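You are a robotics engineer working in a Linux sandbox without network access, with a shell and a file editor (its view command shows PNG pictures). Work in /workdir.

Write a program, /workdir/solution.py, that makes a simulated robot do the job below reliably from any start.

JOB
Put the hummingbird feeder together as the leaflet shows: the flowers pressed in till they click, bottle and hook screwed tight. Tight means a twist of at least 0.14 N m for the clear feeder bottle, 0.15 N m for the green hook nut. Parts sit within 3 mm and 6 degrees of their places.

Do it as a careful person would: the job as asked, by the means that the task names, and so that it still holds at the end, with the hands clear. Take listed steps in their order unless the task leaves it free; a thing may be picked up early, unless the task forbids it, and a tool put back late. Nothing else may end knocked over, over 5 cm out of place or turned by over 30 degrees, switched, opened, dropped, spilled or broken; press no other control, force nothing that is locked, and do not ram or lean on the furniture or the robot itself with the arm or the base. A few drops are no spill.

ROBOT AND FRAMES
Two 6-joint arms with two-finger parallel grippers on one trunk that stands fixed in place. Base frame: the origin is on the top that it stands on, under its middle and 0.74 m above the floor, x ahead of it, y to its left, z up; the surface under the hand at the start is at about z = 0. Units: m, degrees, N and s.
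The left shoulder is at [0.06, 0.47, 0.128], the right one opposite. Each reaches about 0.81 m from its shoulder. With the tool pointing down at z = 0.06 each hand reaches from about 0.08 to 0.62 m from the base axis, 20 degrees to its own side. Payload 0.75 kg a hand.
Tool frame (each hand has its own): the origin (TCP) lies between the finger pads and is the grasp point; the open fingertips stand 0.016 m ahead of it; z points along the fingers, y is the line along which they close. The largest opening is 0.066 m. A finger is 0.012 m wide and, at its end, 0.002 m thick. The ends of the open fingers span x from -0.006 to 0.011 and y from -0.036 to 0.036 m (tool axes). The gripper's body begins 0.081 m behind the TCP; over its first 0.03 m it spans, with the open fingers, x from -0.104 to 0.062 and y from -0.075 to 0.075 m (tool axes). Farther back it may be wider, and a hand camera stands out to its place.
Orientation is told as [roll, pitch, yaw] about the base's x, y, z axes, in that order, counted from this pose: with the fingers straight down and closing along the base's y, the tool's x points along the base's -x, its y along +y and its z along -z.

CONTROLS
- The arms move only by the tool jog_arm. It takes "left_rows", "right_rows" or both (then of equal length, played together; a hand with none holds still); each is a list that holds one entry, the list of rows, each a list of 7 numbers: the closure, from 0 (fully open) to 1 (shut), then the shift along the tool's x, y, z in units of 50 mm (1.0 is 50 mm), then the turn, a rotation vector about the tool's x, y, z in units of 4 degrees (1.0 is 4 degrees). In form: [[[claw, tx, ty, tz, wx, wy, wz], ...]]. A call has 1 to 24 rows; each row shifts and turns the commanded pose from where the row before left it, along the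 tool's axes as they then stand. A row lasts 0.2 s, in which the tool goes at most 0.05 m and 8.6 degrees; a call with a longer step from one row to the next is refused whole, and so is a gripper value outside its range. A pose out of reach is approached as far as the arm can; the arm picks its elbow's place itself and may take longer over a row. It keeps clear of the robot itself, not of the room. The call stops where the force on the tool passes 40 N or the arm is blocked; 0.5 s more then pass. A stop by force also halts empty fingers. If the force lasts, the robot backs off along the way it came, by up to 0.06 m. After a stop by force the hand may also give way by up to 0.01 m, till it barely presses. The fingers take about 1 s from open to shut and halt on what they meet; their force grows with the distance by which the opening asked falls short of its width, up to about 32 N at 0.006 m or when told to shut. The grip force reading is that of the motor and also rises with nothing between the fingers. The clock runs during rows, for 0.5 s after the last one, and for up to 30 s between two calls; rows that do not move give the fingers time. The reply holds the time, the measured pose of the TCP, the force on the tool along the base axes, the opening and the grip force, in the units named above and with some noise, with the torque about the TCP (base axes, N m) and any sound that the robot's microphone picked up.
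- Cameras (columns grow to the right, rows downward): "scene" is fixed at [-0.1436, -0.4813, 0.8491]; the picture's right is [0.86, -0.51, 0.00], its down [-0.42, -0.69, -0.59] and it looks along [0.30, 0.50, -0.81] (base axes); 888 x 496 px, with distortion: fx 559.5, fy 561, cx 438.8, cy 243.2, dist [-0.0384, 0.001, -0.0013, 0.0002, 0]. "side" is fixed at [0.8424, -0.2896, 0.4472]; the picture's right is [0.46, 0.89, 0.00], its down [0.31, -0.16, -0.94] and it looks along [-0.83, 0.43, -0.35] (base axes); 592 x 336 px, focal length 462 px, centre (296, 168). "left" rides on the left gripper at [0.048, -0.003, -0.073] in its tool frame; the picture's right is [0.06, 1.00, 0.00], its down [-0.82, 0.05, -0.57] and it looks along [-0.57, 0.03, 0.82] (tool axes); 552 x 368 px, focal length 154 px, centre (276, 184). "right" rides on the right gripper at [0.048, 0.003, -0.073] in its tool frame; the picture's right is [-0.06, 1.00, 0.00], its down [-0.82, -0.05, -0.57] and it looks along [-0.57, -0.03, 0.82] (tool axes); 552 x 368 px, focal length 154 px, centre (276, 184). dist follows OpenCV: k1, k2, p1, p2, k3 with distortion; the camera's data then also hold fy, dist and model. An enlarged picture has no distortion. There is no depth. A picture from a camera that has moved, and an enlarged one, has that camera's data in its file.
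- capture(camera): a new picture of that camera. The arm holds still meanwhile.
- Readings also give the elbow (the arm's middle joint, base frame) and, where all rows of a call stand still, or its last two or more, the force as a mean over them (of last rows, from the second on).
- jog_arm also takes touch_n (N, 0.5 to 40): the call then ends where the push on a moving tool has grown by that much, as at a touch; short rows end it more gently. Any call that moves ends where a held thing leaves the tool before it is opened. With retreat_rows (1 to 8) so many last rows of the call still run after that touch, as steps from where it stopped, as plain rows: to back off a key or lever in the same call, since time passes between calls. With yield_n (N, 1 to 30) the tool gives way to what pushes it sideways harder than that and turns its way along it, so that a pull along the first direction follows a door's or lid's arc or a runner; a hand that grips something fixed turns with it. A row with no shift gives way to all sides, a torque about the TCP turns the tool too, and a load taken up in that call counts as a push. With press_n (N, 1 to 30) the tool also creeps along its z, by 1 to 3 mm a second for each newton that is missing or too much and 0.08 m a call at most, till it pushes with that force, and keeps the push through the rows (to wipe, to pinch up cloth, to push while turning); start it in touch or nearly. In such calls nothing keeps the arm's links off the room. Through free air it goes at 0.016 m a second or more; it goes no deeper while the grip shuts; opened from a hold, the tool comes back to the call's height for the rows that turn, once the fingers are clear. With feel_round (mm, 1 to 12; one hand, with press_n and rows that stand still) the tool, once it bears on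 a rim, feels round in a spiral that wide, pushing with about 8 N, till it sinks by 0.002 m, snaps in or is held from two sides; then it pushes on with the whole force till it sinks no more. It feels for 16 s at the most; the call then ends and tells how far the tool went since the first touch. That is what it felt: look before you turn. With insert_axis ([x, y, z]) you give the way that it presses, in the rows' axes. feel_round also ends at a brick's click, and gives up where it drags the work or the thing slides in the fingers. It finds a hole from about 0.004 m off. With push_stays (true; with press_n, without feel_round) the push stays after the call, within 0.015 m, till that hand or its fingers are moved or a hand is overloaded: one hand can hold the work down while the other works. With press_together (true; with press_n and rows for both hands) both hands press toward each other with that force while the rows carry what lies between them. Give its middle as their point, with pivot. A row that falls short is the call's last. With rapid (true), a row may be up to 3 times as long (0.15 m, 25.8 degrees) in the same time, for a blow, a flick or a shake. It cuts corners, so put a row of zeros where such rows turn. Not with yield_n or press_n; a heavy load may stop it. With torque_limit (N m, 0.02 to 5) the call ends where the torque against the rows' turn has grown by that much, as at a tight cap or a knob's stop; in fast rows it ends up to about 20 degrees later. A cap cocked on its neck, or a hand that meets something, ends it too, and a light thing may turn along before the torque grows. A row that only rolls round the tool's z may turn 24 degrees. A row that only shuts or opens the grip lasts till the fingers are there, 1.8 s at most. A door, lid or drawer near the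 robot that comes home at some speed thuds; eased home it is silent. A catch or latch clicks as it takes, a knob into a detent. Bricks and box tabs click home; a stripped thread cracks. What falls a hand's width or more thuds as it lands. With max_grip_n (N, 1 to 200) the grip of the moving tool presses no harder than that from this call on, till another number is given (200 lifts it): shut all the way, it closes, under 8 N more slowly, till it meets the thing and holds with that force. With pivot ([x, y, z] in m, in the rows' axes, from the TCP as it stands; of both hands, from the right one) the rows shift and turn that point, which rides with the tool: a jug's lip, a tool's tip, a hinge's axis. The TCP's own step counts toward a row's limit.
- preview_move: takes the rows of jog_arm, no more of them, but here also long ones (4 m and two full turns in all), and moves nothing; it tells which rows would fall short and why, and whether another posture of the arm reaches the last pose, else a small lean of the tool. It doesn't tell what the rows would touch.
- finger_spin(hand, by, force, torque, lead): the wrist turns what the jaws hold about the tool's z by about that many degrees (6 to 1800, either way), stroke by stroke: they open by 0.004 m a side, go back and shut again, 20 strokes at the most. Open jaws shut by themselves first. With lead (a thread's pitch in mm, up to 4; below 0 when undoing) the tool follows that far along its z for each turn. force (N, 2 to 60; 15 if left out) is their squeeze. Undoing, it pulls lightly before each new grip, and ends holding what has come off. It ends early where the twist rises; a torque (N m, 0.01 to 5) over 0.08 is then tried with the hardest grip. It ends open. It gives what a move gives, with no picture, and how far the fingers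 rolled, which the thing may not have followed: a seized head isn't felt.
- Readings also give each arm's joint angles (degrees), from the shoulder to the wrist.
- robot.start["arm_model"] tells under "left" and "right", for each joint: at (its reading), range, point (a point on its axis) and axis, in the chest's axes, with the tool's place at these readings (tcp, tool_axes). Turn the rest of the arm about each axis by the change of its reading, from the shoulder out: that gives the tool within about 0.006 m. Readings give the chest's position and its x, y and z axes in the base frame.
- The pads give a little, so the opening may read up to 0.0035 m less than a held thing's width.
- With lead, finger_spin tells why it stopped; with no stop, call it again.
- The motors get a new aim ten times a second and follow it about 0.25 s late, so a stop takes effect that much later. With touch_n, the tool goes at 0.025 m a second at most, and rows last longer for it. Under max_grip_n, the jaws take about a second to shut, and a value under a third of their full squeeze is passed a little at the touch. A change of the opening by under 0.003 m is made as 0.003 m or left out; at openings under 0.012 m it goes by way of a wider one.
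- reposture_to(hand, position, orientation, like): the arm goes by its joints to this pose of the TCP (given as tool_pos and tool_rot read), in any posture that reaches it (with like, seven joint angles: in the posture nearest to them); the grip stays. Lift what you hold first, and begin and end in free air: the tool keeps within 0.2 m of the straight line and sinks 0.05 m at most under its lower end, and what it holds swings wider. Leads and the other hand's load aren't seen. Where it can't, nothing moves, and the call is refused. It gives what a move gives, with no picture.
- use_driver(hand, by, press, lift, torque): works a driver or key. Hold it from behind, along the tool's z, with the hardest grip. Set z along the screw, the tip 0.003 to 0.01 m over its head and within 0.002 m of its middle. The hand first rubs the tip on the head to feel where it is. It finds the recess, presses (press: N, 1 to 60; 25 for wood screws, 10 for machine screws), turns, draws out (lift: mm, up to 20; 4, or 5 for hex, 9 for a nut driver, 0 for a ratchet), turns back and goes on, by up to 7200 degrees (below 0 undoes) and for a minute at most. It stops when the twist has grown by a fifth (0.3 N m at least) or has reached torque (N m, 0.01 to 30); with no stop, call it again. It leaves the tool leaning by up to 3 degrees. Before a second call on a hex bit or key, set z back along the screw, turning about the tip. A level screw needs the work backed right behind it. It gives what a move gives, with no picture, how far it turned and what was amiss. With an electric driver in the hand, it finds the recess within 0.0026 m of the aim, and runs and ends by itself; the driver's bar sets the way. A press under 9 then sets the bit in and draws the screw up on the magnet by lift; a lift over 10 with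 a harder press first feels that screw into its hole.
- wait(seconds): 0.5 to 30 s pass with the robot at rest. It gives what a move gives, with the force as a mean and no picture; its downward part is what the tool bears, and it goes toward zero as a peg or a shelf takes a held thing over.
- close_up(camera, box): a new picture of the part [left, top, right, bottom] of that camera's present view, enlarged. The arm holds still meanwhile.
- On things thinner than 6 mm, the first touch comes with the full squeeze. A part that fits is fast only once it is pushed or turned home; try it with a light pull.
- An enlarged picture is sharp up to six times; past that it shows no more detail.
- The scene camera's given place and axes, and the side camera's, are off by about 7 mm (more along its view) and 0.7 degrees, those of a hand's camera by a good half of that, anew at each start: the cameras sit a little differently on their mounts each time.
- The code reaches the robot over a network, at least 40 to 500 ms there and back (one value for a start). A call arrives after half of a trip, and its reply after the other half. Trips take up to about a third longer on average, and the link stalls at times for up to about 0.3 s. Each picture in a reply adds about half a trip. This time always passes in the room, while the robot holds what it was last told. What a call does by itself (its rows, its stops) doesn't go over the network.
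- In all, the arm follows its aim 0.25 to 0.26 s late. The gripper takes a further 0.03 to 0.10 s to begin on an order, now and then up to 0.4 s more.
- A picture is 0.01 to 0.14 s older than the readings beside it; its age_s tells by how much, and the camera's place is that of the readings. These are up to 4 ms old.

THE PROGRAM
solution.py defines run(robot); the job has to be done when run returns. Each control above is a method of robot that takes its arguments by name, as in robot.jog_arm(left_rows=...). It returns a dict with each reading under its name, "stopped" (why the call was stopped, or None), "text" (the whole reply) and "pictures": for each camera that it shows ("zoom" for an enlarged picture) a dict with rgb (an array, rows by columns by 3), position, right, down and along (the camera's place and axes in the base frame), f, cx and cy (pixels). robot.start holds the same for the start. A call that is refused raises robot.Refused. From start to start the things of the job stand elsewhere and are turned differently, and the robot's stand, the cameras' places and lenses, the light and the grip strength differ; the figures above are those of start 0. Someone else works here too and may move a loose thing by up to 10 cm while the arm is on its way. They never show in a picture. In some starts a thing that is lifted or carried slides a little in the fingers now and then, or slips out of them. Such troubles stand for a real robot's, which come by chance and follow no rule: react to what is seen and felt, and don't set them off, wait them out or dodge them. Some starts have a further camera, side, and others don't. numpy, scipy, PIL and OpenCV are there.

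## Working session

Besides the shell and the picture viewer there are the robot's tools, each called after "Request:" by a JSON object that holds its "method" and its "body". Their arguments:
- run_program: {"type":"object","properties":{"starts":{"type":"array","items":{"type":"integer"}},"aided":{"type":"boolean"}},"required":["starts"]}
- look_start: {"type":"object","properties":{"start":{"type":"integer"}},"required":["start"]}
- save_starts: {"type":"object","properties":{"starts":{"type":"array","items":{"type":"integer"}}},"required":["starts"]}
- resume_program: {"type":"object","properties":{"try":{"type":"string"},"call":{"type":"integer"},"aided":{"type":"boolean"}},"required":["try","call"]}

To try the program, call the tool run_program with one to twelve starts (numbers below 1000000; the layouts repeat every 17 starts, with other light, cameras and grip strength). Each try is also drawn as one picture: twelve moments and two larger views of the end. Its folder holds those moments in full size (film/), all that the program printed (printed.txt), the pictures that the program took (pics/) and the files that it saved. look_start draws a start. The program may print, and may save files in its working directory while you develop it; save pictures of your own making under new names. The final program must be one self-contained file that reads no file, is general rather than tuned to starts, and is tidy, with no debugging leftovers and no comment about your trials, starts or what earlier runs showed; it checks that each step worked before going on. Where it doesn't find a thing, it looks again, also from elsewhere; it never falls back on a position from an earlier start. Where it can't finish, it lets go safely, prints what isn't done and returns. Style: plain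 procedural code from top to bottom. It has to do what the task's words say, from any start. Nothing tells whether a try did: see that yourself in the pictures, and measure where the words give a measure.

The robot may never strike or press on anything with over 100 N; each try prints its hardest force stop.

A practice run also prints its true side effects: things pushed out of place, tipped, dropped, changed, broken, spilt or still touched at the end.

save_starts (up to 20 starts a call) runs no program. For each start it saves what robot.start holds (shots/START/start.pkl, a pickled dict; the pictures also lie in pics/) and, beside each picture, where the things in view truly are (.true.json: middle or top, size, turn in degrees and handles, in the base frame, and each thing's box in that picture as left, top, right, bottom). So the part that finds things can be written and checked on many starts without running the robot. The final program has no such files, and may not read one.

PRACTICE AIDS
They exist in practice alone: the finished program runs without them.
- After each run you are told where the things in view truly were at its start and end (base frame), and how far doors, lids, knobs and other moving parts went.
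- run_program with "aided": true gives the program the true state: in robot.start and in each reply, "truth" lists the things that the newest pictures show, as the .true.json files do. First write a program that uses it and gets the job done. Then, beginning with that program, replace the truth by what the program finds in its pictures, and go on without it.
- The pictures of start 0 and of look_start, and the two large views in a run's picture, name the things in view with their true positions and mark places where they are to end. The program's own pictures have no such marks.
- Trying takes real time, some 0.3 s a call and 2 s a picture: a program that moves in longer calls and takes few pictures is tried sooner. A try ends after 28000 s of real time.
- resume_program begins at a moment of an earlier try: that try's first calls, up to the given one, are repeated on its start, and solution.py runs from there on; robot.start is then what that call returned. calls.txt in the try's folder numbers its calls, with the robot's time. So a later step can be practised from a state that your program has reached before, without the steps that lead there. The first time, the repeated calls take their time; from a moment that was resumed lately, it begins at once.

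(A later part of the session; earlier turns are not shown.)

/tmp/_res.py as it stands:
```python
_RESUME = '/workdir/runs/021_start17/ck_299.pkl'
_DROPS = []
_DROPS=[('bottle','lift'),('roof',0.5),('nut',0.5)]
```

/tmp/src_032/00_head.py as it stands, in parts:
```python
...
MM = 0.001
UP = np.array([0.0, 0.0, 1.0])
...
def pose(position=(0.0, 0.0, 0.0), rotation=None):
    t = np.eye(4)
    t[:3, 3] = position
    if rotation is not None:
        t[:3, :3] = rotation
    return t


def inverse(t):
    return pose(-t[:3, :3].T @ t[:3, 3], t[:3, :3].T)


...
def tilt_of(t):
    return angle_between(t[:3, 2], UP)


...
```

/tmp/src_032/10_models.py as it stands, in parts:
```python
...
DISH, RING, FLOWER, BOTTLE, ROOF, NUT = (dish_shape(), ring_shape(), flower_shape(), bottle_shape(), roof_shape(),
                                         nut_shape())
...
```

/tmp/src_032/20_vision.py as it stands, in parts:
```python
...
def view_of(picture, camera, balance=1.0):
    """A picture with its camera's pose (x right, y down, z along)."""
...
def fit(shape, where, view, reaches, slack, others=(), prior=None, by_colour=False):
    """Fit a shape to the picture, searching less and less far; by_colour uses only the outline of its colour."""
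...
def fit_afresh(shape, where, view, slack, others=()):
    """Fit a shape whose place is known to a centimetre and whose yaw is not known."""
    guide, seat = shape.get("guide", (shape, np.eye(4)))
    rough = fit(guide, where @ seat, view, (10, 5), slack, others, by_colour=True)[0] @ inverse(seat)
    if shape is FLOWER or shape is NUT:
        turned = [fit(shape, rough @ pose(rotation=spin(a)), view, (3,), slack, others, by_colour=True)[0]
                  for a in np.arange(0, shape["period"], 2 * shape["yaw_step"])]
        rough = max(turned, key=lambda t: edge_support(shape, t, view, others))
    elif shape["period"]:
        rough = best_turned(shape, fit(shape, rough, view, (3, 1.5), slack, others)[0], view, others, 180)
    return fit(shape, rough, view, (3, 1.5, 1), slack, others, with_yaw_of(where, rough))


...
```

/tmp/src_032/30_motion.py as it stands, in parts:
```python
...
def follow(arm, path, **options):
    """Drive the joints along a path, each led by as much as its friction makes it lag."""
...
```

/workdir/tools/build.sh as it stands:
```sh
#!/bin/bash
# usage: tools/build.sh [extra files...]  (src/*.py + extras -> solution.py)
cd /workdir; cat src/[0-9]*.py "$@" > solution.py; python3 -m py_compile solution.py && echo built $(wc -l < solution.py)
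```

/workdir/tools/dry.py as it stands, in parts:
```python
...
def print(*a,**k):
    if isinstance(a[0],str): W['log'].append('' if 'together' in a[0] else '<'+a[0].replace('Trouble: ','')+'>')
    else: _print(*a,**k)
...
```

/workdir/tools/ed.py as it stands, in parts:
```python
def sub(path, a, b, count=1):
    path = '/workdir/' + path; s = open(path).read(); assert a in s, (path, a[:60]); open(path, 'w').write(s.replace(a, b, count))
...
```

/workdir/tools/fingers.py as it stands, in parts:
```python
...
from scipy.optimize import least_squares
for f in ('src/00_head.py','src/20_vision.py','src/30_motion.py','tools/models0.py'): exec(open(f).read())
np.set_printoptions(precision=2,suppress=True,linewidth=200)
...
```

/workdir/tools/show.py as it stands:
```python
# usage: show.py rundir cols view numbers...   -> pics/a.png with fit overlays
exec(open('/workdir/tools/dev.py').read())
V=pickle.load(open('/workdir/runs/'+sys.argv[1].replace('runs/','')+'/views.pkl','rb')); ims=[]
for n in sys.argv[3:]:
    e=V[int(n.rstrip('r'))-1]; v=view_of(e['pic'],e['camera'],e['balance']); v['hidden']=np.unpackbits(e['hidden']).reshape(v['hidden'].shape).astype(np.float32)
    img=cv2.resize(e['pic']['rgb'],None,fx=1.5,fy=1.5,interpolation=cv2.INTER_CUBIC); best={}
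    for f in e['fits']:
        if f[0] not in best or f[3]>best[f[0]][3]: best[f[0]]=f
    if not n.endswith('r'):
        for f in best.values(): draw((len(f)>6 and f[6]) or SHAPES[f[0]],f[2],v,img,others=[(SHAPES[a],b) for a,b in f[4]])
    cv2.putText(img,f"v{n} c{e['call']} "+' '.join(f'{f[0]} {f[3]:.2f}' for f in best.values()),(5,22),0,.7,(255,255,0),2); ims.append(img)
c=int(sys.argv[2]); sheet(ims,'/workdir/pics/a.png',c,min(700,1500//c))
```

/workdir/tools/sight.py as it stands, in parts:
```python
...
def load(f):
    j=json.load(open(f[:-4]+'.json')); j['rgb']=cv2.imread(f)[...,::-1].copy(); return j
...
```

```bash
cd /workdir; grep -n "== put_bottle" runs/035_start115/log.txt | head; awk '/== put_bottle/{f=1} f' runs/035_start115/log.txt | grep -v "sink:" | cut -c1-170 | head -150
```

```text
324:[259 322s] == put_bottle 
369:[288 358s] == put_bottle 
549:[376 514s] == put_bottle 
566:[389 533s] == put_bottle 
1229:[495 662s] == put_bottle 
2937:[791 1037s] == put_bottle 
[259 322s] == put_bottle 
[259 322s] == find_to_take  bottle
[259 322s] == find  bottle
[259 322s] == look_from_above  right bottle
[262 328s] v83 fit bottle 0.08 moved [ 5.4  0.2 -0.6] [-0.1 -0.1  0. ] at [  90.8 -283.2    5.4] tilt 0.2
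[262 328s] v83 fit bottle 0.07 moved [ 2.7 -6.8  0.7] [-0.1 -0.4  0.1] at [  88.1 -290.2    6.7] tilt 0.4
[262 328s] v83 fit bottle 0.08 moved [14.2 -6.3 -0.9] [-0.2 -0.4  0. ] at [  86.6 -296.7    5.1] tilt 0.5
[263 328s] v84 fit bottle 0.08 moved [-3.3 -1.3 -0.8] [ 0.2 -0.1 -0.1] at [  49.1 -302.7    5.2] tilt 0.2
[263 328s] v84 fit bottle 0.11 moved [-11.2   3.3  -1.2] [-0.1  0.3  0.2] at [  41.2 -298.1    4.8] tilt 0.3
[263 328s] v84 fit bottle 0.09 moved [ 11.8 -10.2   1.3] [ 0.4 -0.2 -0. ] at [  84.2 -300.6    7.3] tilt 0.5
[267 337s] == look_from_above  right bottle
[270 342s] v86 fit bottle 0.17 moved [-3.7  1.5  0.3] [-0.1  0.  -0.1] at [ 143.3 -300.5    6.3] tilt 0.1
[270 342s] v86 fit bottle 0.17 moved [-11.9   3.8   1.4] [-0.2 -0.7 -0.2] at [ 135.1 -298.2    7.4] tilt 0.7
[270 342s] v86 fit bottle 0.13 moved [-3.6  7.8 -0.3] [ 0.   0.2 -0.3] at [ 127.4 -301.2    5.7] tilt 0.2
[271 342s] v87 fit bottle 0.05 moved [ 0.3 -0.1  1.9] [-0.  -0.2 -0.2] at [ 114.3 -320.1    7.9] tilt 0.2
[271 342s] v87 fit bottle 0.11 moved [-0.4 -4.9 -1.9] [-0.3  0.1  0.1] at [ 113.6 -324.9    4.1] tilt 0.3
[271 342s] v87 fit bottle 0.14 moved [-1.9  7.9  1.6] [-0.  -0.6 -0. ] at [ 135.1 -298.1    7.6] tilt 0.6
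[272 342s] v88 fit bottle 0.09 moved [-2.4 -3.1  0.8] [ 0.3 -0.3 -0. ] at [ 177.6 -287.1    6.8] tilt 0.4
[272 342s] v88 fit bottle 0.10 moved [ 1.8 -9.1 -0.1] [ 0.3 -0.4  0. ] at [ 181.8 -293.1    5.9] tilt 0.5
[272 342s] v88 fit bottle 0.19 moved [-8.   5.3  2.6] [-0.5 -0.3 -1.9] at [ 153.  -288.7    8.6] tilt 0.6
[272 342s] == look_from_above  right bottle
[275 346s] v90 fit bottle 0.09 moved [-2.6  1.3  0.1] [1.1 0.3 1.9] at [ -68.6 -372.7    6.1] tilt 1.2
[275 346s] v90 fit bottle 0.08 moved [-5.5  0.7  0.2] [ 1.2  0.3 -1. ] at [ -71.5 -373.3    6.2] tilt 1.2
[275 346s] v90 fit bottle 0.10 moved [-15.5  -8.7   1.6] [1.2 0.1 1.3] at [ -64.5 -371.7    7.6] tilt 1.2
[276 346s] v91 fit bottle 0.08 moved [-4.7 -0.  -0.4] [ 0.  -0.2 -0.2] at [  94.3 -326.     5.6] tilt 0.2
[276 346s] v91 fit bottle 0.06 moved [1.6 3.1 1.9] [0.3 0.1 0.1] at [ 100.6 -322.9    7.9] tilt 0.3
[277 346s] v92 fit bottle 0.07 moved [-4.6 -0.3  0.7] [ 0.1 -0.3 -3.1] at [ -31.6 -359.3    6.7] tilt 0.3
[277 346s] v92 fit bottle 0.11 moved [-12.1  -6.8  -1.2] [ 0.6 -0.1  4.3] at [ -39.1 -365.8    4.8] tilt 0.6
[277 346s] v92 fit bottle 0.10 moved [-17.9  -9.2  -0.1] [1.1 0.3 0.4] at [ -66.9 -372.2    5.9] tilt 1.1
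[277 346s] == look_from_above  right bottle
[280 350s] v94 fit bottle 0.06 moved [-1.9 -1.9  0.3] [ 0.  -0.1 -0. ] at [ 144.1 -260.9    6.3] tilt 0.1
[280 350s] v94 fit bottle 0.13 moved [-8.4 15.7 -2.7] [0.1 0.1 0.3] at [ 137.6 -243.3    3.3] tilt 0.1
[280 350s] v94 fit bottle 0.06 moved [ 2.1 -1.6 -0.1] [-0. -0.  0.] at [ 153.1 -264.6    5.9] tilt 0.0
[281 350s] v95 fit bottle 0.07 moved [-4.1 -1.6  0.8] [-0.1 -0.1  1.7] at [ -29.1 -293.6    6.8] tilt 0.1
[281 350s] v95 fit bottle 0.04 moved [-15.   -0.5   0.6] [-0.  -0.  -1.2] at [ -40.  -292.5    6.6] tilt 0.0
[281 350s] v95 fit bottle 0.06 moved [-12.1 -12.6   0.7] [-0.1 -0.  -0.5] at [ -62.1 -323.6    6.7] tilt 0.1
[281 350s] !! TROUBLE in find the bottle was not found
[281 350s] !! TROUBLE in find_to_take the bottle was not found
[281 350s] !! TROUBLE in put_bottle the bottle was not found
[281 350s] == recover 
[281 350s] == get_clear 
[284 354s] == find  dish right
[284 354s] == look_from_above  right dish
[288 358s] v97 fit dish 0.92 moved [-0.2 -0.9  0.6] [ 0.5 -0.2  4.9] at [150.   14.    0.6] tilt 0.5
[288 358s] v97 fit dish 0.92 moved [-0.2 -0.9  0.6] [ 0.5 -0.2 -0.2] at [150.   14.    0.6] tilt 0.5
[288 358s] == put_bottle 
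[288 358s] == find_to_take  bottle
[288 358s] == find  bottle
[288 358s] == look_from_above  right bottle
[292 364s] v99 fit bottle 0.10 moved [-2.1 -1.   0.6] [ 0.4  0.2 -0. ] at [ 125.2 -334.4    6.6] tilt 0.5
[292 364s] v99 fit bottle 0.08 moved [ 3.7 -3.1 -0.3] [-0.3 -0.1 -0. ] at [ 131.1 -336.4    5.7] tilt 0.3
[292 364s] v99 fit bottle 0.17 moved [-9.9  4.4  0.6] [-0.   0.1  0.2] at [ 101.4 -300.     6.6] tilt 0.1
[292 364s] == measure_fallen  right bottle
[293 364s] v100 fit bottle 0.28 moved [-0.6  0.4  2.8] [ 1.9 -2.2  0.1] at [  66.4 -342.4   54.3] tilt 106.9
[293 364s] v100 fit bottle 0.66 moved [-0.7  3.9 15.8] [3.7 2.2 0.1] at [  62.1 -348.8   31.2] tilt 89.6
[293 364s] v100 fit bottle 0.31 moved [-0.9 -3.8 -7.4] [0.  0.6 3.3] at [  67.  -318.5   22.9] tilt 91.6
[293 364s] v100 fit bottle 0.26 moved [1.4 1.7 3.8] [ 0.9 -0.5  0.7] at [  64.7 -354.9    1.5] tilt 68.5
[293 364s] v100 fit bottle 0.25 moved [-0.7 -1.6 -3.6] [ 1.3 -0.3  0.1] at [  66.1 -342.7   45.1] tilt 115.9
[293 364s] v100 fit bottle 0.31 moved [-0.3  2.  -1.2] [-0.7  1.5  0.4] at [ 185.  -278.7   55.1] tilt 110.4
[293 364s] v100 fit bottle 0.21 moved [ 3.1  1.  -6.8] [-3.5 -0.7 -2.6] at [  94.  -275.8   48.5] tilt 109.0
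[293 364s] v100 fit bottle 0.28 moved [-1.5  2.9  6.3] [ 1.  -0.9  0.8] at [ 194.  -278.7   29.4] tilt 96.5
[293 364s] v100 fit bottle 0.21 moved [ -0.2  -1.9 -10.4] [3.3 1.9 0.7] at [  89.7 -277.5  -13.4] tilt 73.7
[293 364s] v100 fit bottle 0.14 moved [-0.5 -0.9  9.8] [ 0.5 -2.6  1.1] at [  96.8 -251.4   36.7] tilt 89.1
[293 364s] v100 fit bottle 0.18 moved [-1.1 -0.2 -3.3] [ 2.9 -2.8  0.3] at [  57.6 -338.9    1.1] tilt 66.5
[293 364s] v100 fit bottle 0.18 moved [ 1.9  1.9 -4.1] [-0.6 -0.6  1.7] at [ 216.8 -372.9   18.2] tilt 91.4
[293 364s] v100 fit bottle 0.18 moved [1.  2.2 5. ] [0.3 1.2 0.6] at [ 159.5 -410.1    8.1] tilt 68.3
[293 364s] v100 fit bottle 0.17 moved [ 2.3  0.1 -5.9] [-2.8  0.2 -1. ] at [ 165.4 -276.4   49.5] tilt 117.7
[293 364s] v100 fit bottle 0.21 moved [-6.9 -4.  -1.6] [ 2.   0.1 -5.1] at [ 152.1 -417.2   60.9] tilt 105.9
[293 364s] v100 fit bottle 0.32 moved [ 2.9  6.5 16.3] [-1.9 -4.   1.9] at [ 203.5 -278.4    3.6] tilt 74.5
[296 371s] v101 fit bottle 0.76 moved [0.3 0.7 4.3] [-2.3  0.5 -0.2] at [  62.4 -350.5   28.5] tilt 90.2
[296 371s] v101 fit bottle 0.76 moved [-0.3 -0.1  5. ] [-3.4  2.8 -0.1] at [  62.3 -350.4   28.5] tilt 90.2
[296 371s] v101 fit bottle 0.76 moved [-0.3 -0.7  4.8] [-3.4  3.1  0.2] at [  62.4 -350.4   28.4] tilt 90.2
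[296 371s] v101 fit bottle 0.76 moved [0.6 0.3 4.2] [-2.3  0.3  0. ] at [  62.4 -350.5   28.5] tilt 90.2
[296 371s] v101 fit bottle 0.75 moved [ 0.9 -0.2  4.1] [-2.1  0.4  0.3] at [  62.4 -350.5   28.4] tilt 90.2
[296 371s] v101 fit bottle 0.30 moved [0.5 0.3 1.2] [ 1.1 -1.2  0.1] at [ 201.9 -276.7   27.5] tilt 89.9
[296 371s] v101 fit bottle 0.31 moved [ 1.  -2.8 -1.3] [ 0.  -0.8 -1.4] at [ 200.4 -280.9    1.6] tilt 76.5
[296 371s] v101 fit bottle 0.29 moved [0.7 1.3 0.1] [ 0.5 -0.3  0.6] at [ 202.1 -276.5   25.7] tilt 88.7
[296 371s] v101 fit bottle 0.26 moved [ 2.  -1.3  2.1] [0.4 1.6 0.9] at [  69.  -347.5   56.8] tilt 116.3
[296 371s] v101 fit bottle 0.26 moved [ 1.1 -0.4  0.4] [0.4 1.9 0.1] at [  68.  -347.8   53.4] tilt 115.8
[296 371s] v101 fit bottle 0.29 moved [ -4.3  -2.1 -17.2] [ 3.4 -6.1 -0.4] at [  55.1 -354.7   40.5] tilt 103.4
[296 371s] v101 fit bottle 0.21 moved [-0.3 -0.8 -1.9] [ 0.  -0.3 -0.2] at [ 188.4 -292.3   64.6] tilt 112.7
[296 371s] v101 fit bottle 0.28 moved [-0.9 -2.1 -9.5] [-2.5  2.9 -0.8] at [ 173.9 -284.6   17.3] tilt 90.1
[296 371s] v101 fit bottle 0.34 moved [ 1.3 -5.1  0.5] [ 2.8 -3.6 -3.6] at [ 192.9 -277.4   -6.5] tilt 75.6
[296 371s] v101 fit bottle 0.25 moved [0.1 1.  2.8] [ 0.8 -1.1  0.7] at [ 184.2 -279.    68.8] tilt 113.3
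[296 371s] v101 fit bottle 0.18 moved [ 1.5  1.3 -4.1] [ 2.  -2.1 -0.3] at [  84.1 -368.6  -12.9] tilt 66.2
[296 371s] == take  right bottle
[300 381s] v102 fit bottle 0.65 moved [-1.4 -0.6 -1.1] [ 0.1 -0.2 -0.1] at [  61.  -351.    27.3] tilt 90.0
[301 383s]    trim True 0 [ 0.3  1.1 -1. ] -> [ 0.3  1.1 -1. ]
[302 383s] v103 fit bottle 0.62 moved [-0.  -0.5 -0.4] [0. 0. 0.] at [  61.  -351.5   26.9] tilt 90.0
[302 383s] v103 fit bottle 0.63 moved [-0.1  0.1 -0. ] [ 0.   0.  -0.1] at [  61.  -351.5   26.9] tilt 90.0
[303 385s]    trim True 0 [-0.1 -0.6  0.3] -> [-0.1 -0.6  0.3]
[304 385s] v104 fit bottle 0.69 moved [ 0.6 -0.4 -1.2] [ 0.  -0.1 -0. ] at [  61.6 -351.9   25.6] tilt 89.9
[305 386s]    trim True 0 [ 0.6 -0.5 -0.2] -> [ 0.6 -0.5 -0.2]
[306 386s] v105 fit bottle 0.68 moved [-0.1 -0.1 -0.2] [0. 0. 0.] at [  61.5 -352.1   25.5] tilt 89.9
[309 391s]    TRUTH clear feeder bottle [ 144. -321.   47.] yaw 117.0 tilt 90
[310 391s] v106 fit bottle 0.69 moved [-0.1 -0.   0.3] [-0.  -0.   0.3] at [  62.2 -352.8   46.9] tilt 89.6
[310 391s] == carry_over  right
[311 396s]    TRUTH clear feeder bottle [169.   8. 136.] yaw -161.0 tilt 1
[313 397s] v107 fit bottle 0.69 moved [-0.   0.3 -0.2] [-0.   0.3 -0.1] at [152.1  11.4  54.8] tilt 1.1
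[313 397s] v107 fit dish 0.90 moved [ 1.4 -3.2  0.4] [-0.8 -0.3 -0.2] at [150.8   9.2   0.3] tilt 0.8
[313 397s]    OFF [ 1.7  1.7 26.8] rel tilt 0.5 offsets [ 0.  -0.1 -0.1  2.7  2.7  4.7]
[314 399s]    TRUTH clear feeder bottle [166.   7. 123.] yaw -161.0 tilt 0
[321 407s]    trim False 7 [ 1.7 -1.   0.5] -> [-0.9 -0.1  2.6]
[322 407s] v108 fit bottle 0.67 moved [ 0.1 -0.1  0. ] [-0.1 -0.1 -0.1] at [150.1  11.9  40.1] tilt 0.4
[322 407s] v108 fit dish 0.90 moved [-0.3 -0.1 -0.2] [-0.1 -0.1 -0. ] at [148.5  11.   -0. ] tilt 0.2
[322 407s]    OFF [ 1.4 -0.2 12.4] rel tilt 0.4 offsets [ 0.  -0.1 -0.1  2.7  2.6  4.9]
[329 415s]    trim False 7 [-1.4  0.2  2.9] -> [ 0.8 -1.3 -3.4]
[330 415s] v109 fit bottle 0.71 moved [-0.1  0.  -0.1] [ 0.   0.1 -0.1] at [147.4  13.7  46.2] tilt 0.9
[330 415s] v109 fit dish 0.90 moved [-0.1 -0.2  0.4] [-0.1 -0.1 -0. ] at [148.3  11.4   0.4] tilt 0.3
[330 415s]    OFF [-1.   1.3 18.1] rel tilt 1.2 offsets [ 0.  -0.  -0.   2.6  2.5  5. ]
[337 424s]    trim False 7 [ 1.  -1.3 -2.8] -> [-0.5 -0.4  3. ]
[338 424s] v110 fit bottle 0.67 moved [-0.4 -0.1 -0.1] [-0.1  0.2 -0.1] at [148.1  12.9  39.8] tilt 0.4
[338 424s] v110 fit dish 0.90 moved [ 0.2  0.2 -0.1] [0.1 0.  0. ] at [148.2  11.9   0.2] tilt 0.1
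[338 424s]    OFF [-0.3  0.  12. ] rel tilt 0.4 offsets [ 0.  -0.  -0.   2.6  2.5  5. ]
[339 426s]    TRUTH clear feeder bottle [167.   7. 116.] yaw -161.0 tilt 1
[340 426s] v111 fit bottle 0.60 moved [-0.  -0.8  0.2] [-0.4 -0.2  0.1] at [148.3  11.8  35.3] tilt 1.0
[340 426s] v111 fit bottle 0.62 moved [ 0.1  0.3 -0. ] [ 0.1 -0.1  0.2] at [148.4  11.7  35.3] tilt 1.1
[340 426s] v111 fit dish 0.89 moved [0.8 1.1 0. ] [-0.1 -0.1  0. ] at [149.   13.1   0.1] tilt 0.2
[340 426s]    OFF [-0.6 -1.5  7.5] rel tilt 0.9 offsets [ 0.  -0.  -0.   2.6  2.5  5. ]
[343 431s] == regrip right
[347 439s]    trim True 1 [ 0.8 -2.   2.5] -> [-0.1  0.5 -0.8]
[349 440s] v112 fit bottle 0.48 moved [-0.3 -0.1 -1.4] [ 0.1  1.3 -0.1] at [149.   13.6  32.4] tilt 1.7
[349 440s] v112 fit bottle 0.59 moved [ 0.1 -1.3  0.4] [-1.   0.  -0.2] at [147.5  10.3  34.8] tilt 5.1
[349 440s]    SLIDE bottle True [-3.8  0.1 -1. ] [ 1.1 -4.1  0.3] w 49.9 check_both
[349 440s] v112 fit dish 0.88 moved [ 2.7  4.4 -0.8] [ 0.6  0.2 -0. ] at [151.6  17.7  -0.7] tilt 0.5
[349 440s]    OFF [-4.2 -7.1  7.8] rel tilt 5.5 offsets [ 0.  -0.2  0.1  2.4  2.9  5.3]
[352 451s]   CALL jog_arm {'torque_limit': 0.08} stopped: None F [1.7, 4.4, 14.5] M [-0.2, 0.53, 0.02] w 0.0499 | 
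[353 456s]    TRUTH yellow feeder flower [191. -22.  36.] yaw -143.0 tilt 1
[353 456s]    TRUTH yellow feeder flower [136. -25.  37.] yaw -126.0 tilt 1
[353 456s]    TRUTH yellow feeder flower [189.  33.  36.] yaw -135.0 tilt 1
[353 456s]   CALL jog_arm {'torque_limit': 0.08} stopped: None F [-0.1, -2.2, 8.0] M [0.31, -0.16, 0.03] w 0.0497 | 
[355 463s]    TRUTH green perch ring [162.   9.  12.] yaw 1.0 tilt 0
[355 463s]    TRUTH yellow feeder flower [134.  36.  36.] yaw 95.0 tilt 0
[355 463s]    TRUTH clear feeder bottle [162.   8. 111.] yaw -137.0 tilt 0
[355 463s]   CALL jog_arm {'torque_limit': 0.08} stopped: None F [-0.5, -3.6, 11.7] M [0.15, 0.4, 0.02] w 0.0497 | 
[356 465s]    TRUTH yellow feeder flower [136. -19.  36.] yaw -127.0 tilt 0
[357 465s] v113 fit bottle 0.58 moved [ 0.2 -0.2  0.7] [ 0.  -0.1  0.1] at [146.    7.1  32.2] tilt 5.8
[357 465s] v113 fit bottle 0.59 moved [-0.3 -0.  -0.1] [0.  0.3 0.4] at [146.1   7.1  32.2] tilt 5.8
[357 465s] v113 fit dish 0.38 moved [ 1.  -2.9 -1.2] [-0.1  0.1 -0.2] at [153.4  11.8  -1.3] tilt 0.1
[357 465s] v113 fit dish 0.39 moved [-4.1  3.6 -0.2] [ 0.5  0.2 -0.7] at [148.4  18.3  -0.3] tilt 0.6
[357 465s] v113 fit dish 0.39 moved [ 1.   2.6 -0.3] [ 0.5  0.2 -0.9] at [148.4  18.3  -0.3] tilt 0.6
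[358 465s] v114 fit dish 0.29 moved [-0.5 -1.7  0.7] [-0.3  0.4 -0.5] at [152.   13.    0.6] tilt 0.4
[358 465s] v114 fit dish 0.89 moved [-3.2  1.4 -0.6] [ 0.3 -0.3  0.9] at [149.3  16.1  -0.7] tilt 0.4
[358 465s] v114 fit dish 0.89 moved [ 1.8  0.4 -0.7] [ 0.3 -0.3  0.9] at [149.2  16.1  -0.7] tilt 0.4
[358 465s]    OFF [-2.1 -8.5  5.3] rel tilt 6.1 offsets [ 0.  -0.2  0.1  2.5  3.   5.3]
[358 465s] == regrip right
[361 479s]    TRUTH red feeder dish [158.  -4.  20.] yaw -73.0 tilt 0
[361 479s]    TRUTH green perch ring [158.  -2.  12.] yaw 15.0 tilt 0
[361 479s]    TRUTH yellow feeder flower [139. -39.  36.] yaw -112.0 tilt 0
[361 479s]    TRUTH yellow feeder flower [176.  30.  36.] yaw -121.0 tilt 0
```

```bash
cd /workdir; grep -n "TRUTH clear" runs/035_start115/log.txt | head -8; cat runs/035_start115/printed.txt | head -30; ls runs/035_start115; python3 tools/show.py runs/035_start115 2 111 111r 112 112r
```

```text
8:[1 1s]    TRUTH clear feeder bottle [  26. -305.   86.] yaw -111.0 tilt 0
184:[157 202s]    TRUTH clear feeder bottle [  63. -335.   82.] yaw -131.0 tilt 40
185:[158 203s]    TRUTH clear feeder bottle [ 144. -320.   25.] yaw 116.0 tilt 90
418:[309 391s]    TRUTH clear feeder bottle [ 144. -321.   47.] yaw 117.0 tilt 90
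421:[311 396s]    TRUTH clear feeder bottle [169.   8. 136.] yaw -161.0 tilt 1
425:[314 399s]    TRUTH clear feeder bottle [166.   7. 123.] yaw -161.0 tilt 0
438:[339 426s]    TRUTH clear feeder bottle [167.   7. 116.] yaw -161.0 tilt 1
467:[355 463s]    TRUTH clear feeder bottle [162.   8. 111.] yaw -137.0 tilt 0
Trouble: the bottle was not found.
Trouble: the bottle is not in the hand as it was gripped.
Trouble: the bottle is not on the feeder.
Trouble: the bottle is no longer where it stood.
Trouble: the bottle was not found.
Trouble: the bottle was not found.
Not fitted: bottle, roof, nut.
calls 942 views 499 clock 1242.2
calls.txt
ck_150.pkl
ck_192.pkl
ck_226.pkl
ck_259.pkl
ck_288.pkl
ck_376.pkl
ck_389.pkl
ck_46.pkl
ck_495.pkl
ck_791.pkl
ck_95.pkl
film
film.png
follow.pkl
log.txt
pics
printed.txt
solution.py
views.pkl
```

View /workdir/pics/a.png

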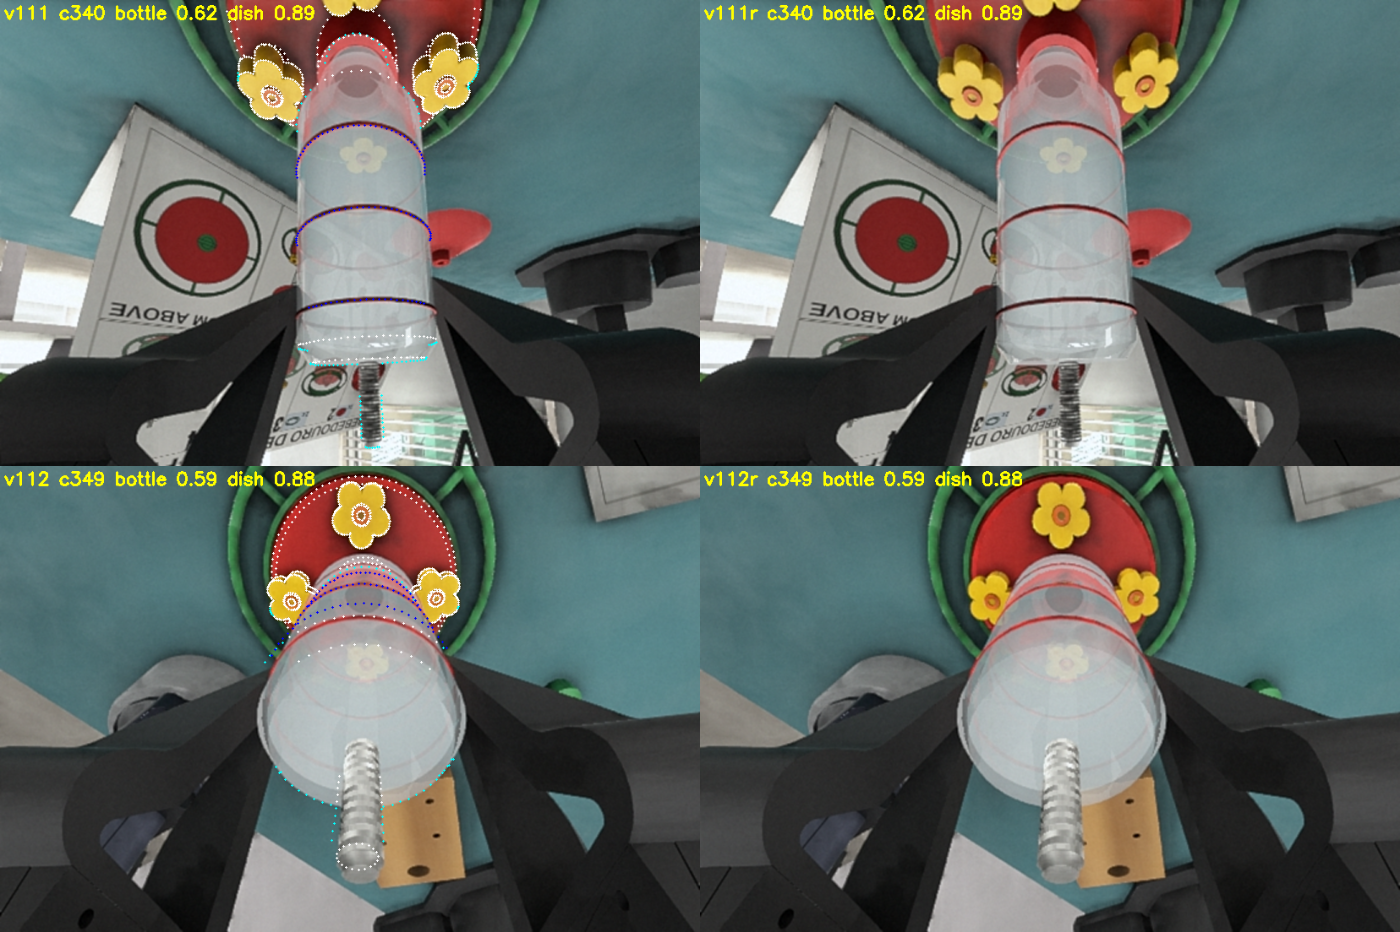

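```bash
cd /workdir; awk -F'[][ ]' '$2>=148 && $2<=162' runs/035_start115/log.txt | cut -c1-200 | head -50; sed -n 150,160p runs/035_start115/calls.txt | cut -c1-200; sed -n 1,14p runs/035_start115/log.txt | cut -c1-150
```

```text
[149 191s] v45 fit dish 0.96 moved [0.1 0.5 0. ] [-0.  0. -0.] at [152.4  11.2   0. ] tilt 0.1
[149 191s] v45 fit flower 0.93 moved [-0.1 -0.3  0.7] [-0.3  0.1 -0.5] at [170.1  45.8  27.7] tilt 0.4
[149 191s]    INSPECT flower (array([-0.2, -0.2,  0.7]), 0.3)
[150 191s] v46 fit dish 0.94 moved [ 0. -0. -0.] [ 0.  0. -0.] at [152.5  11.3   0. ] tilt 0.1
[150 191s] v46 fit flower 0.89 moved [-0.1 -0.1  0.2] [-0.3  0.3 -0. ] at [170.1  45.7  27.9] tilt 0.5
[150 191s]    INSPECT flower (array([-0.1, -0.1,  0.2]), 0.5)
[150 191s] == put_flower 
[150 191s] == find_to_take  flower
[150 191s] == find  flower
[150 191s] == look_from_above  right flower
[153 195s] v48 fit flower 0.99 moved [ 1.6 -0.9  0.9] [-0.  -0.  -0.6] at [  71.5 -247.4   10.9] tilt 0.0
[153 195s] v48 fit flower 0.99 moved [ 1.6 -0.9  0.9] [-0.  -0.  -0.1] at [  71.5 -247.4   10.9] tilt 0.0
[153 195s] == take  right flower
[156 198s] v49 fit flower 0.27 moved [ 0.8  4.9 -0. ] [ 0.  -0.   2.6] at [  72.3 -243.3   10.2] tilt 0.1
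[156 198s] v49 fit flower 0.95 moved [-7.2  1.2 -0.2] [-0.   0.1  0.3] at [  64.3 -247.    10.1] tilt 0.1
[156 198s] v49 fit flower 0.95 moved [0.8 0.2 0. ] [-0.   0.1  0.3] at [  64.3 -247.    10. ] tilt 0.1
[157 202s]    TRUTH clear feeder bottle [  63. -335.   82.] yaw -131.0 tilt 40
[158 203s]    TRUTH clear feeder bottle [ 144. -320.   25.] yaw 116.0 tilt 90
[159 204s]    trim True 2 [ 1.8 -0.9 -2.9] -> [ 0.1 -1.4 -2.3]
[160 204s] v50 fit flower 0.98 moved [ 0.5  0.4 -0.3] [-0.3 -0.  -0. ] at [  64.7 -246.6    9.8] tilt 0.3
[162 207s]    trim True 1 [0.1 1.6 2.4] -> [-0.6 -0.6 -2.1]
150 191.4 s close_up
151 194.8 s jog_arm
152 194.9 s capture
153 195.0 s close_up
154 196.1 s jog_arm
155 198.1 s jog_arm
156 198.2 s close_up
157 201.8 s jog_arm
158 203.0 s jog_arm
159 204.2 s jog_arm
160 204.2 s close_up
[1 1s]    TRUTH red feeder dish [166.   7.  20.] yaw -78.0 tilt 0
[1 1s]    TRUTH green perch ring [ 39. 280.   6.] yaw -73.0 tilt 0
[1 1s]    TRUTH red feeder roof [220. 240.  17.] yaw -90.0 tilt 0
[1 1s]    TRUTH yellow feeder flower [  45. -174.   19.] yaw -111.0 tilt 0
[1 1s]    TRUTH yellow feeder flower [  23. -229.   19.] yaw -111.0 tilt 0
[1 1s]    TRUTH yellow feeder flower [ 101. -195.   19.] yaw -111.0 tilt 0
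[1 1s]    TRUTH yellow feeder flower [  79. -251.   19.] yaw -111.0 tilt 0
[1 1s]    TRUTH clear feeder bottle [  26. -305.   86.] yaw -111.0 tilt 0
[1 1s]    TRUTH green hook nut [213. -95.  26.] yaw -86.0 tilt 0
[1 1s]    TRUTH leaflet [396. 167. 133.] yaw -91.0 tilt 0
[1 1s]    TRUTH drying board [  50. -244.    9.] yaw -111.0 tilt 0
[4 3s] mount right True [ 5.8  3.5 -7.1]
[9 10s] mount left True [ 6.5 -2.1 -7.7]
[11 10s] == find  bottle
```

```bash
cd /workdir; cat tools/dev.py tools/show.py; cat tools/resume.sh; cat tools/sum.sh
```

```text
import pickle,json,glob,sys,os
for _f in sorted(glob.glob('/workdir/src/[0-9]*.py')): exec(compile(open(_f).read(),_f,'exec'))
np.set_printoptions(precision=2,suppress=True,linewidth=200)
def draw(shape,where,view,img=None,col=(255,255,255),others=(),k=1.5):
    if img is None: img=cv2.resize(np.clip(view['rgb'],0,255).astype(np.uint8),None,fx=k,fy=k,interpolation=cv2.INTER_CUBIC)
    e=outline(shape,where,view,others); px=project(view,place(where,e['points']))[0]
    for q,sd,kd in zip(px,e['side'],e['kind']): cv2.circle(img,(int((q[0]+.5)*k),int((q[1]+.5)*k)),1,(0,255,255) if sd else (0,0,255) if kd else col,-1)
    return img
def sheet(ims,path,cols=3,w=600):
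    ims=[cv2.resize(i,(w,int(w*2/3))) if abs(i.shape[1]/i.shape[0]-1.5)<.02 else np.vstack([cv2.resize(i,(w,int(w*i.shape[0]/i.shape[1]))),np.zeros((int(w*2/3)-int(w*i.shape[0]/i.shape[1]),w,3),np.uint8)]) for i in ims]
    while len(ims)%cols: ims.append(ims[0]*0)
    cv2.imwrite(path,np.vstack([np.hstack(ims[i:i+cols]) for i in range(0,len(ims),cols)])[...,::-1])
SH={'dish':DISH,'ring':RING,'flower':FLOWER,'bottle':BOTTLE,'roof':ROOF,'nut':NUT}
def kind_of(name):
    for k in ('dish','ring','flower','bottle','roof','nut'):
        if k in name and 'board' not in name and 'leaflet' not in name: return k
def truth_of(s):
    T=[]
    for f in sorted(glob.glob(f'/workdir/shots/{s}/pics/*.true.json')):
        j=json.load(open(f))
        for t in (j if isinstance(j,list) else j.get('things',j)):
            if not any(t['name']==u['name'] and size(np.array(t['centre'])-u['centre'])<.005 for u in T): T.append(t)
    return T
# usage: show.py rundir cols view numbers...   -> pics/a.png with fit overlays
exec(open('/workdir/tools/dev.py').read())
V=pickle.load(open('/workdir/runs/'+sys.argv[1].replace('runs/','')+'/views.pkl','rb')); ims=[]
for n in sys.argv[3:]:
    e=V[int(n.rstrip('r'))-1]; v=view_of(e['pic'],e['camera'],e['balance']); v['hidden']=np.unpackbits(e['hidden']).reshape(v['hidden'].shape).astype(np.float32)
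    img=cv2.resize(e['pic']['rgb'],None,fx=1.5,fy=1.5,interpolation=cv2.INTER_CUBIC); best={}
    for f in e['fits']:
        if f[0] not in best or f[3]>best[f[0]][3]: best[f[0]]=f
    if not n.endswith('r'):
        for f in best.values(): draw((len(f)>6 and f[6]) or SHAPES[f[0]],f[2],v,img,others=[(SHAPES[a],b) for a,b in f[4]])
    cv2.putText(img,f"v{n} c{e['call']} "+' '.join(f'{f[0]} {f[3]:.2f}' for f in best.values()),(5,22),0,.7,(255,255,0),2); ims.append(img)
c=int(sys.argv[2]); sheet(ims,'/workdir/pics/a.png',c,min(700,1500//c))
#!/bin/bash
# usage: tools/resume.sh rundir call [extra]   -> builds a dev solution that resumes from that checkpoint
echo "_RESUME = '/workdir/runs/$1/ck_$2.pkl'" > /tmp/_res.py; shift 2; /workdir/tools/build.sh "$@" /workdir/tools/debug.py /tmp/_res.py
#!/bin/bash
# usage: sum.sh runprefix -> per start: odd events and last tightening readings
cd /workdir; python3 - "$1" <<'PY'
import glob,re,sys
for d in sorted(glob.glob(f'runs/{sys.argv[1]}_*')):
    L=open(d+'/log.txt').read().split('\n'); out=[]; cur=None; ev=[]
    for l in L:
        if '== tighten' in l: cur=[]; out.append(cur)
        elif '== ' in l: cur=None
        elif cur is not None and 'ROLL' in l: cur.append(float(re.search(r'Mz (\S+)',l)[1]))
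        c=l.split(' ')[0][1:]
        if 'TOUCHED' in l:
            f=[float(x) for x in l.split('[')[-1].strip(']').split()]
            if f[2]>14: ev.append(f'{c}:touch{f[2]:.0f}')
        if 'SHORT' in l: ev.append(c+':short')
        if 'GATED' in l: ev.append(c+':gated')
        if '== press_flower' in l: ev.append(c+':press')
        if 'stopped: stopped' in l and 'torque' not in l: ev.append(c+':STOP '+l.split('hand): ')[-1][:60])
        if re.search(r'TRUTH (drying|leaflet)',l) and int(c)>14: ev.append(c+':'+l.split('TRUTH ')[1][:32])
    print(d[5:], [max(c[-2:]) for c in out if c], ' '.join(ev)[:300])
PY
```

```bash
cd /workdir; python3 - <<'E'
exec(open('tools/dev.py').read())
F=pickle.load(open('runs/035_start115/follow.pkl','rb'))
for f in F:
    if 150<=f['call']<=160:
        print(f['call'],f['by'],'q',np.degrees(f['q']),'asked',np.degrees(f['asked']),'went',np.degrees(f['went']))
E
python3 tools/show.py runs/035_start115 3 47r 48 49 50
```

```text
151 travel q [78.39 40.19 57.73 -3.73 81.   -0.77] asked [  6.28 -52.27  53.39   0.85  -2.72  -5.18] went [  6.48 -53.27  53.44   0.57  -2.9   -5.06]
155 travel q [ 84.76 -13.15 111.35  -2.96  78.11  -5.99] asked [ 3.54 12.14 14.75 -1.22 -6.    2.24] went [ 3.19 12.61 14.78 -1.28 -6.1   2.14]
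157 move q [ 88.    -0.55 126.21  -4.16  71.94  -3.78] asked [ 17.84  -5.29  10.66 -17.96 -13.38 -43.53] went [ 18.49  -5.88  10.59 -18.21 -13.11 -43.  ]
158 trim q [106.49  -6.42 136.8  -22.38  58.83 -46.79] asked [-0.66  0.64  0.    0.29 -0.18 -0.56] went [-0.64  1.44  0.07  0.5  -0.1  -0.49]
159 trim q [105.84  -4.98 136.86 -21.88  58.73 -47.28] asked [ 0.   -0.85  0.   -0.25 -0.17  0.  ] went [ 0.03 -1.53  0.07 -0.42 -0.35  0.1 ]
```

View /workdir/pics/a.png

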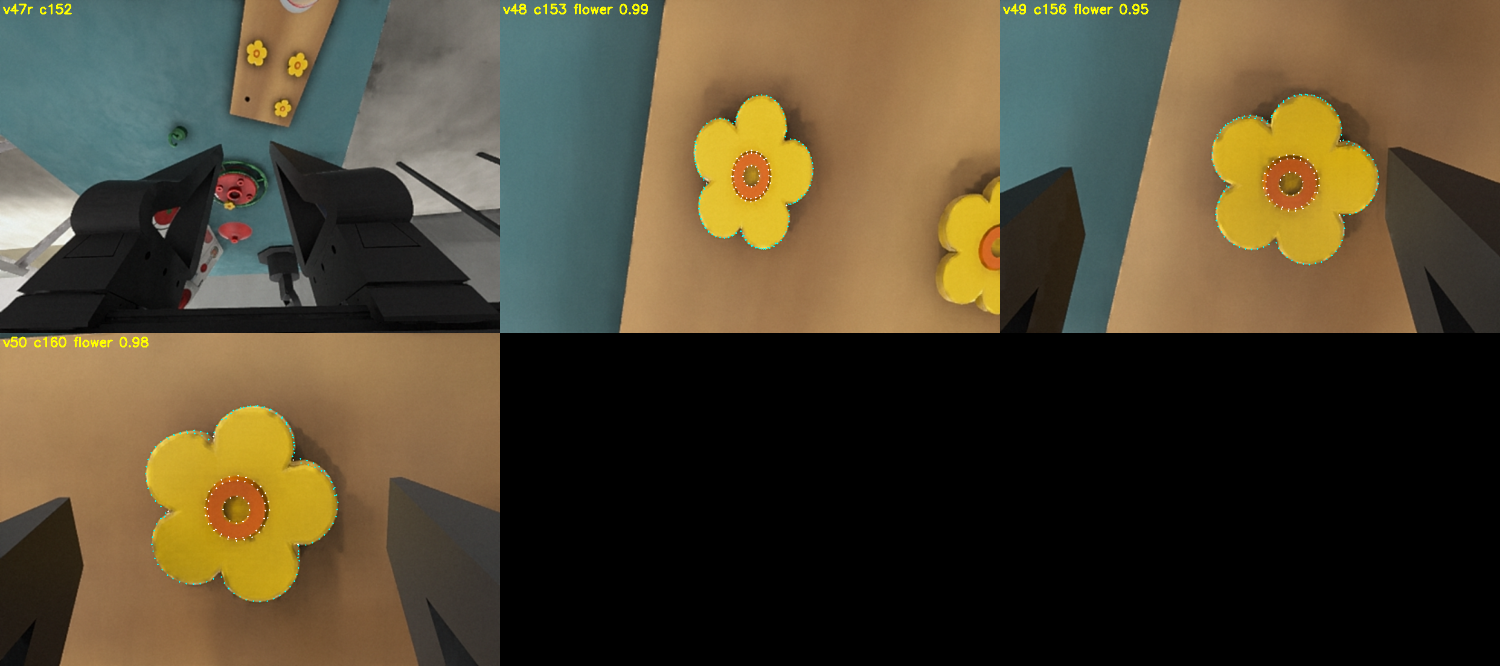

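```bash
cd /workdir; python3 - <<'E'
import glob,re,numpy as np,pickle
def vec(s): return [float(x) for x in s.split()]
ov=[];sw=[];sl=[]
for d in sorted(glob.glob('runs/03[05]_*')+glob.glob('runs/029_*')):
    L=open(d+'/log.txt').read().split('\n'); st=None; cur=None; lastoff=None; reg=0
    for l in L:
        if '== put_' in l: cur=l.split('== ')[1].strip(); reg=0
        if '== carry_over' in l: st=1
        elif st and 'trim' in l:
            e=vec(re.findall(r'\[([^\]]*)\]',l)[1]); ov.append((e[2],cur,d[5:],l.split()[0])); st=None
        if '== regrip' in l and cur=='put_bottle': reg+=1
        if reg==1 and 'fit dish' in l:
            m=re.findall(r'\[([^\]]*)\]',l); sl.append((round(float(np.hypot(*vec(m[1])[:2])),1),d[5:])); reg=2
    for f in pickle.load(open(d+'/follow.pkl','rb')):
        if f['by']=='move' and abs(np.degrees(f['asked'][5]))>25: sw.append((d[5:],f['call'],round(float(np.degrees(f['asked'][5])))))
z=np.array([o[0] for o in ov]); print(len(z),np.percentile(z,[0,5,25,50,75,95,100]))
print([o for o in ov if o[0]>4.5])
print(sorted(sl)[-8:]); print(sw)
E
```

```text
236 [-4.3  -2.85 -1.3  -0.3   0.7   2.5   9.  ]
[(9.0, 'put_bottle', '035_start114', '[285')]
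[(1.8, '029_start23'), (2.0, '030_start37'), (2.3, '029_start26'), (2.5, '030_start33'), (2.8, '035_start121'), (3.4, '035_start122'), (3.6, '035_start114'), (5.2, '035_start115')]
[('029_start33', 631, -31), ('029_start33', 641, 38), ('029_start33', 644, 77), ('035_start115', 157, -44), ('035_start115', 345, -39)]
```

```bash
cd /workdir; python3 - <<'E'
exec(open('tools/dev.py').read())
V=pickle.load(open('runs/035_start115/views.pkl','rb'))
for n in (112,113,114,115,116):
    e=V[n-1]; v=view_of(e['pic'],e['camera'],e['balance']); v['hidden']=np.unpackbits(e['hidden']).reshape(v['hidden'].shape).astype(np.float32)
    ds=[f for f in e['fits'] if f[0]=='dish']
    if not ds: continue
    d=max(ds,key=lambda f:f[3])
    for h in (0.028,0.031,0.035,0.038):
        w,s=fit(BOTTLE,d[2]@pose(UP*h),v,(3,1.5,1),(3*MM,3*MM,3*MM,4,4,8))
        r=inverse(d[2])@w
        print(n,f'dish {d[3]:.2f}',h,f'{s:.2f}',r[:3,3]*1e3,f'{tilt_of(r):.1f}')
E
awk -F'[][ ]' '$2>=361 && $2<=392' runs/035_start115/log.txt | grep -v "sink:\|TRUTH yel" | cut -c1-150 | awk '!/fit bottle 0\.[0-3]/' | head -60
```

```text
112 dish 0.88 0.028 0.55 [ 0.05  0.13 28.35] 1.0
112 dish 0.88 0.031 0.54 [ 0.01  0.14 28.49] 0.9
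112 dish 0.88 0.035 0.70 [ 0.28  0.36 33.36] 0.5
112 dish 0.88 0.038 0.70 [ 0.28  0.35 33.4 ] 0.4
113 dish 0.39 0.028 0.36 [-0.85 -0.97 27.86] 0.7
113 dish 0.39 0.031 0.75 [ 0.41  1.78 30.54] 0.4
113 dish 0.39 0.035 0.56 [ 0.52  1.45 34.91] 0.7
113 dish 0.39 0.038 0.49 [ 0.68  1.15 37.41] 0.8
114 dish 0.89 0.028 0.71 [ 0.06  0.4  29.42] 0.3
114 dish 0.89 0.031 0.70 [ 0.04  0.45 30.78] 0.1
114 dish 0.89 0.035 0.69 [ 0.04  0.54 33.03] 0.2
114 dish 0.89 0.038 0.64 [-0.04  0.84 36.72] 0.6
[361 479s]    TRUTH red feeder dish [158.  -4.  20.] yaw -73.0 tilt 0
[361 479s]    TRUTH green perch ring [158.  -2.  12.] yaw 15.0 tilt 0
[361 479s]    TRUTH clear feeder bottle [158.  -4. 111.] yaw -121.0 tilt 0
[361 479s]    trim True 0 [-0.4 -0.2 -0.5] -> [-0.4 -0.2 -0.5]
[365 493s]    TRUTH red feeder dish [153.   8.  20.] yaw -85.0 tilt 1
[365 493s]    TRUTH green perch ring [153.   9.  13.] yaw 4.0 tilt 1
[365 493s]    TRUTH clear feeder bottle [154.   8. 111.] yaw 111.0 tilt 1
[365 493s]   CALL jog_arm {'torque_limit': 0.08} stopped: None F [-2.2, -0.9, 8.1] M [0.32, -0.28, 0.04] w 0.0493 | 
[367 502s]    TRUTH red feeder dish [171.   0.  20.] yaw -101.0 tilt 0
[367 502s]    TRUTH green perch ring [171.   1.  13.] yaw -12.0 tilt 0
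[367 502s]    TRUTH clear feeder bottle [171.   0. 110.] yaw -20.0 tilt 0
[367 502s]   CALL jog_arm {'torque_limit': 0.08} stopped: None F [0.1, 2.5, 14.6] M [-0.27, -0.1, 0.06] w 0.0491 | 
[368 505s]    TRUTH red feeder dish [172.  -7.  20.] yaw -107.0 tilt 0
[368 505s]    TRUTH green perch ring [172.  -6.  12.] yaw -18.0 tilt 0
[368 505s]    TRUTH clear feeder bottle [172.  -7. 109.] yaw -97.0 tilt 0
[368 505s]   CALL jog_arm {'torque_limit': 0.08} stopped: None F [1.8, 1.3, 14.3] M [-0.04, 0.28, 0.04] w 0.0491 | 
[369 508s]    TRUTH red feeder dish [163.  -6.  20.] yaw -106.0 tilt 0
[369 508s]    TRUTH green perch ring [164.  -5.  12.] yaw -18.0 tilt 0
[369 508s]    TRUTH clear feeder bottle [163.  -6. 109.] yaw -97.0 tilt 0
[370 508s]    SLIDE bottle False [0. 0. 0.] [0. 0. 0.] w 49.1 check_both
[371 508s]    SLIDE bottle False [0. 0. 0.] [0. 0. 0.] w 49.1 check_both
[372 508s]    SLIDE bottle False [0. 0. 0.] [0. 0. 0.] w 49.1 check_both
[372 508s] !! TROUBLE in put_bottle the bottle is not in the hand as it was gripped
[372 508s] == recover 
[372 508s] == get_clear 
[374 511s] == let_go right
[376 514s] == put_bottle 
[377 514s] v118 fit dish 0.24 moved [ 2.4 -2.4  1.9] [-0.4  0.2 -0.2] at [151.   12.8   1.5] tilt 0.2
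[377 514s] v118 fit dish 0.26 moved [-5.9  5.6  0.5] [-0.7  0.  -0.4] at [142.7  20.8   0.2] tilt 0.7
[377 514s] v118 fit dish 0.85 moved [-1.8 -1.4  0.1] [0.1 0.1 0.4] at [147.8  -0.2   0.1] tilt 0.1
[379 519s] v119 fit dish 0.78 moved [ 0.2  0.2 -0.2] [ 0.1 -0.  -0. ] at [148.1  -0.3  -0.2] tilt 0.2
[381 520s] v120 fit dish 0.79 moved [-0.3 -0.1  0. ] [0.2 0.  0. ] at [147.7  -0.7  -0.1] tilt 0.3
[381 520s]    INSPECT bottle None
[381 520s] !! TROUBLE in put_bottle the bottle is not on the feeder
[381 520s] == recover 
[381 520s] == get_clear 
[384 524s] == find  dish right
[384 524s] == look_from_above  right dish
[389 533s] v122 fit dish 0.23 moved [-1.3 -1.8  2.6] [-0.2 -0.2  0.1] at [150.4  -2.1   2.6] tilt 0.2
[389 533s] v122 fit dish 0.67 moved [-2.2 -1.6 -0.2] [-0.3 -0.4  1.5] at [149.5  -1.8  -0.2] tilt 0.5
[389 533s] == put_bottle 
[389 533s] == find_to_take  bottle
[389 533s] == find  bottle
[389 533s] == look_from_above  right bottle
```

```bash
cd /workdir; cp -r src /tmp/src_035; cat tools/ed.py; python3 - <<'E'
exec(open('tools/ed.py').read())
sub('20_vision.py','for a in np.arange(0, shape["period"], 2 * shape["yaw_step"])]','for a in np.arange(-shape["period"] / 2, shape["period"] / 2, 2 * shape["yaw_step"])]')
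E
grep -n 'shape\["period"\] / 2, shape' src/20_vision.py
```

```text
def sub(path, a, b, count=1):
    path = '/workdir/' + path; s = open(path).read(); assert a in s, (path, a[:60]); open(path, 'w').write(s.replace(a, b, count))
def between(path, a, b, new):
    path = '/workdir/' + path; s = open(path).read(); i = s.index(a); j = s.index(b, i + 1) if b else len(s); open(path, 'w').write(s[:i] + new + s[j:])Traceback (most recent call last):
  File "<stdin>", line 2, in <module>
  File "<string>", line 2, in sub
FileNotFoundError: [Errno 2] No such file or directory: '/workdir/20_vision.py'
```

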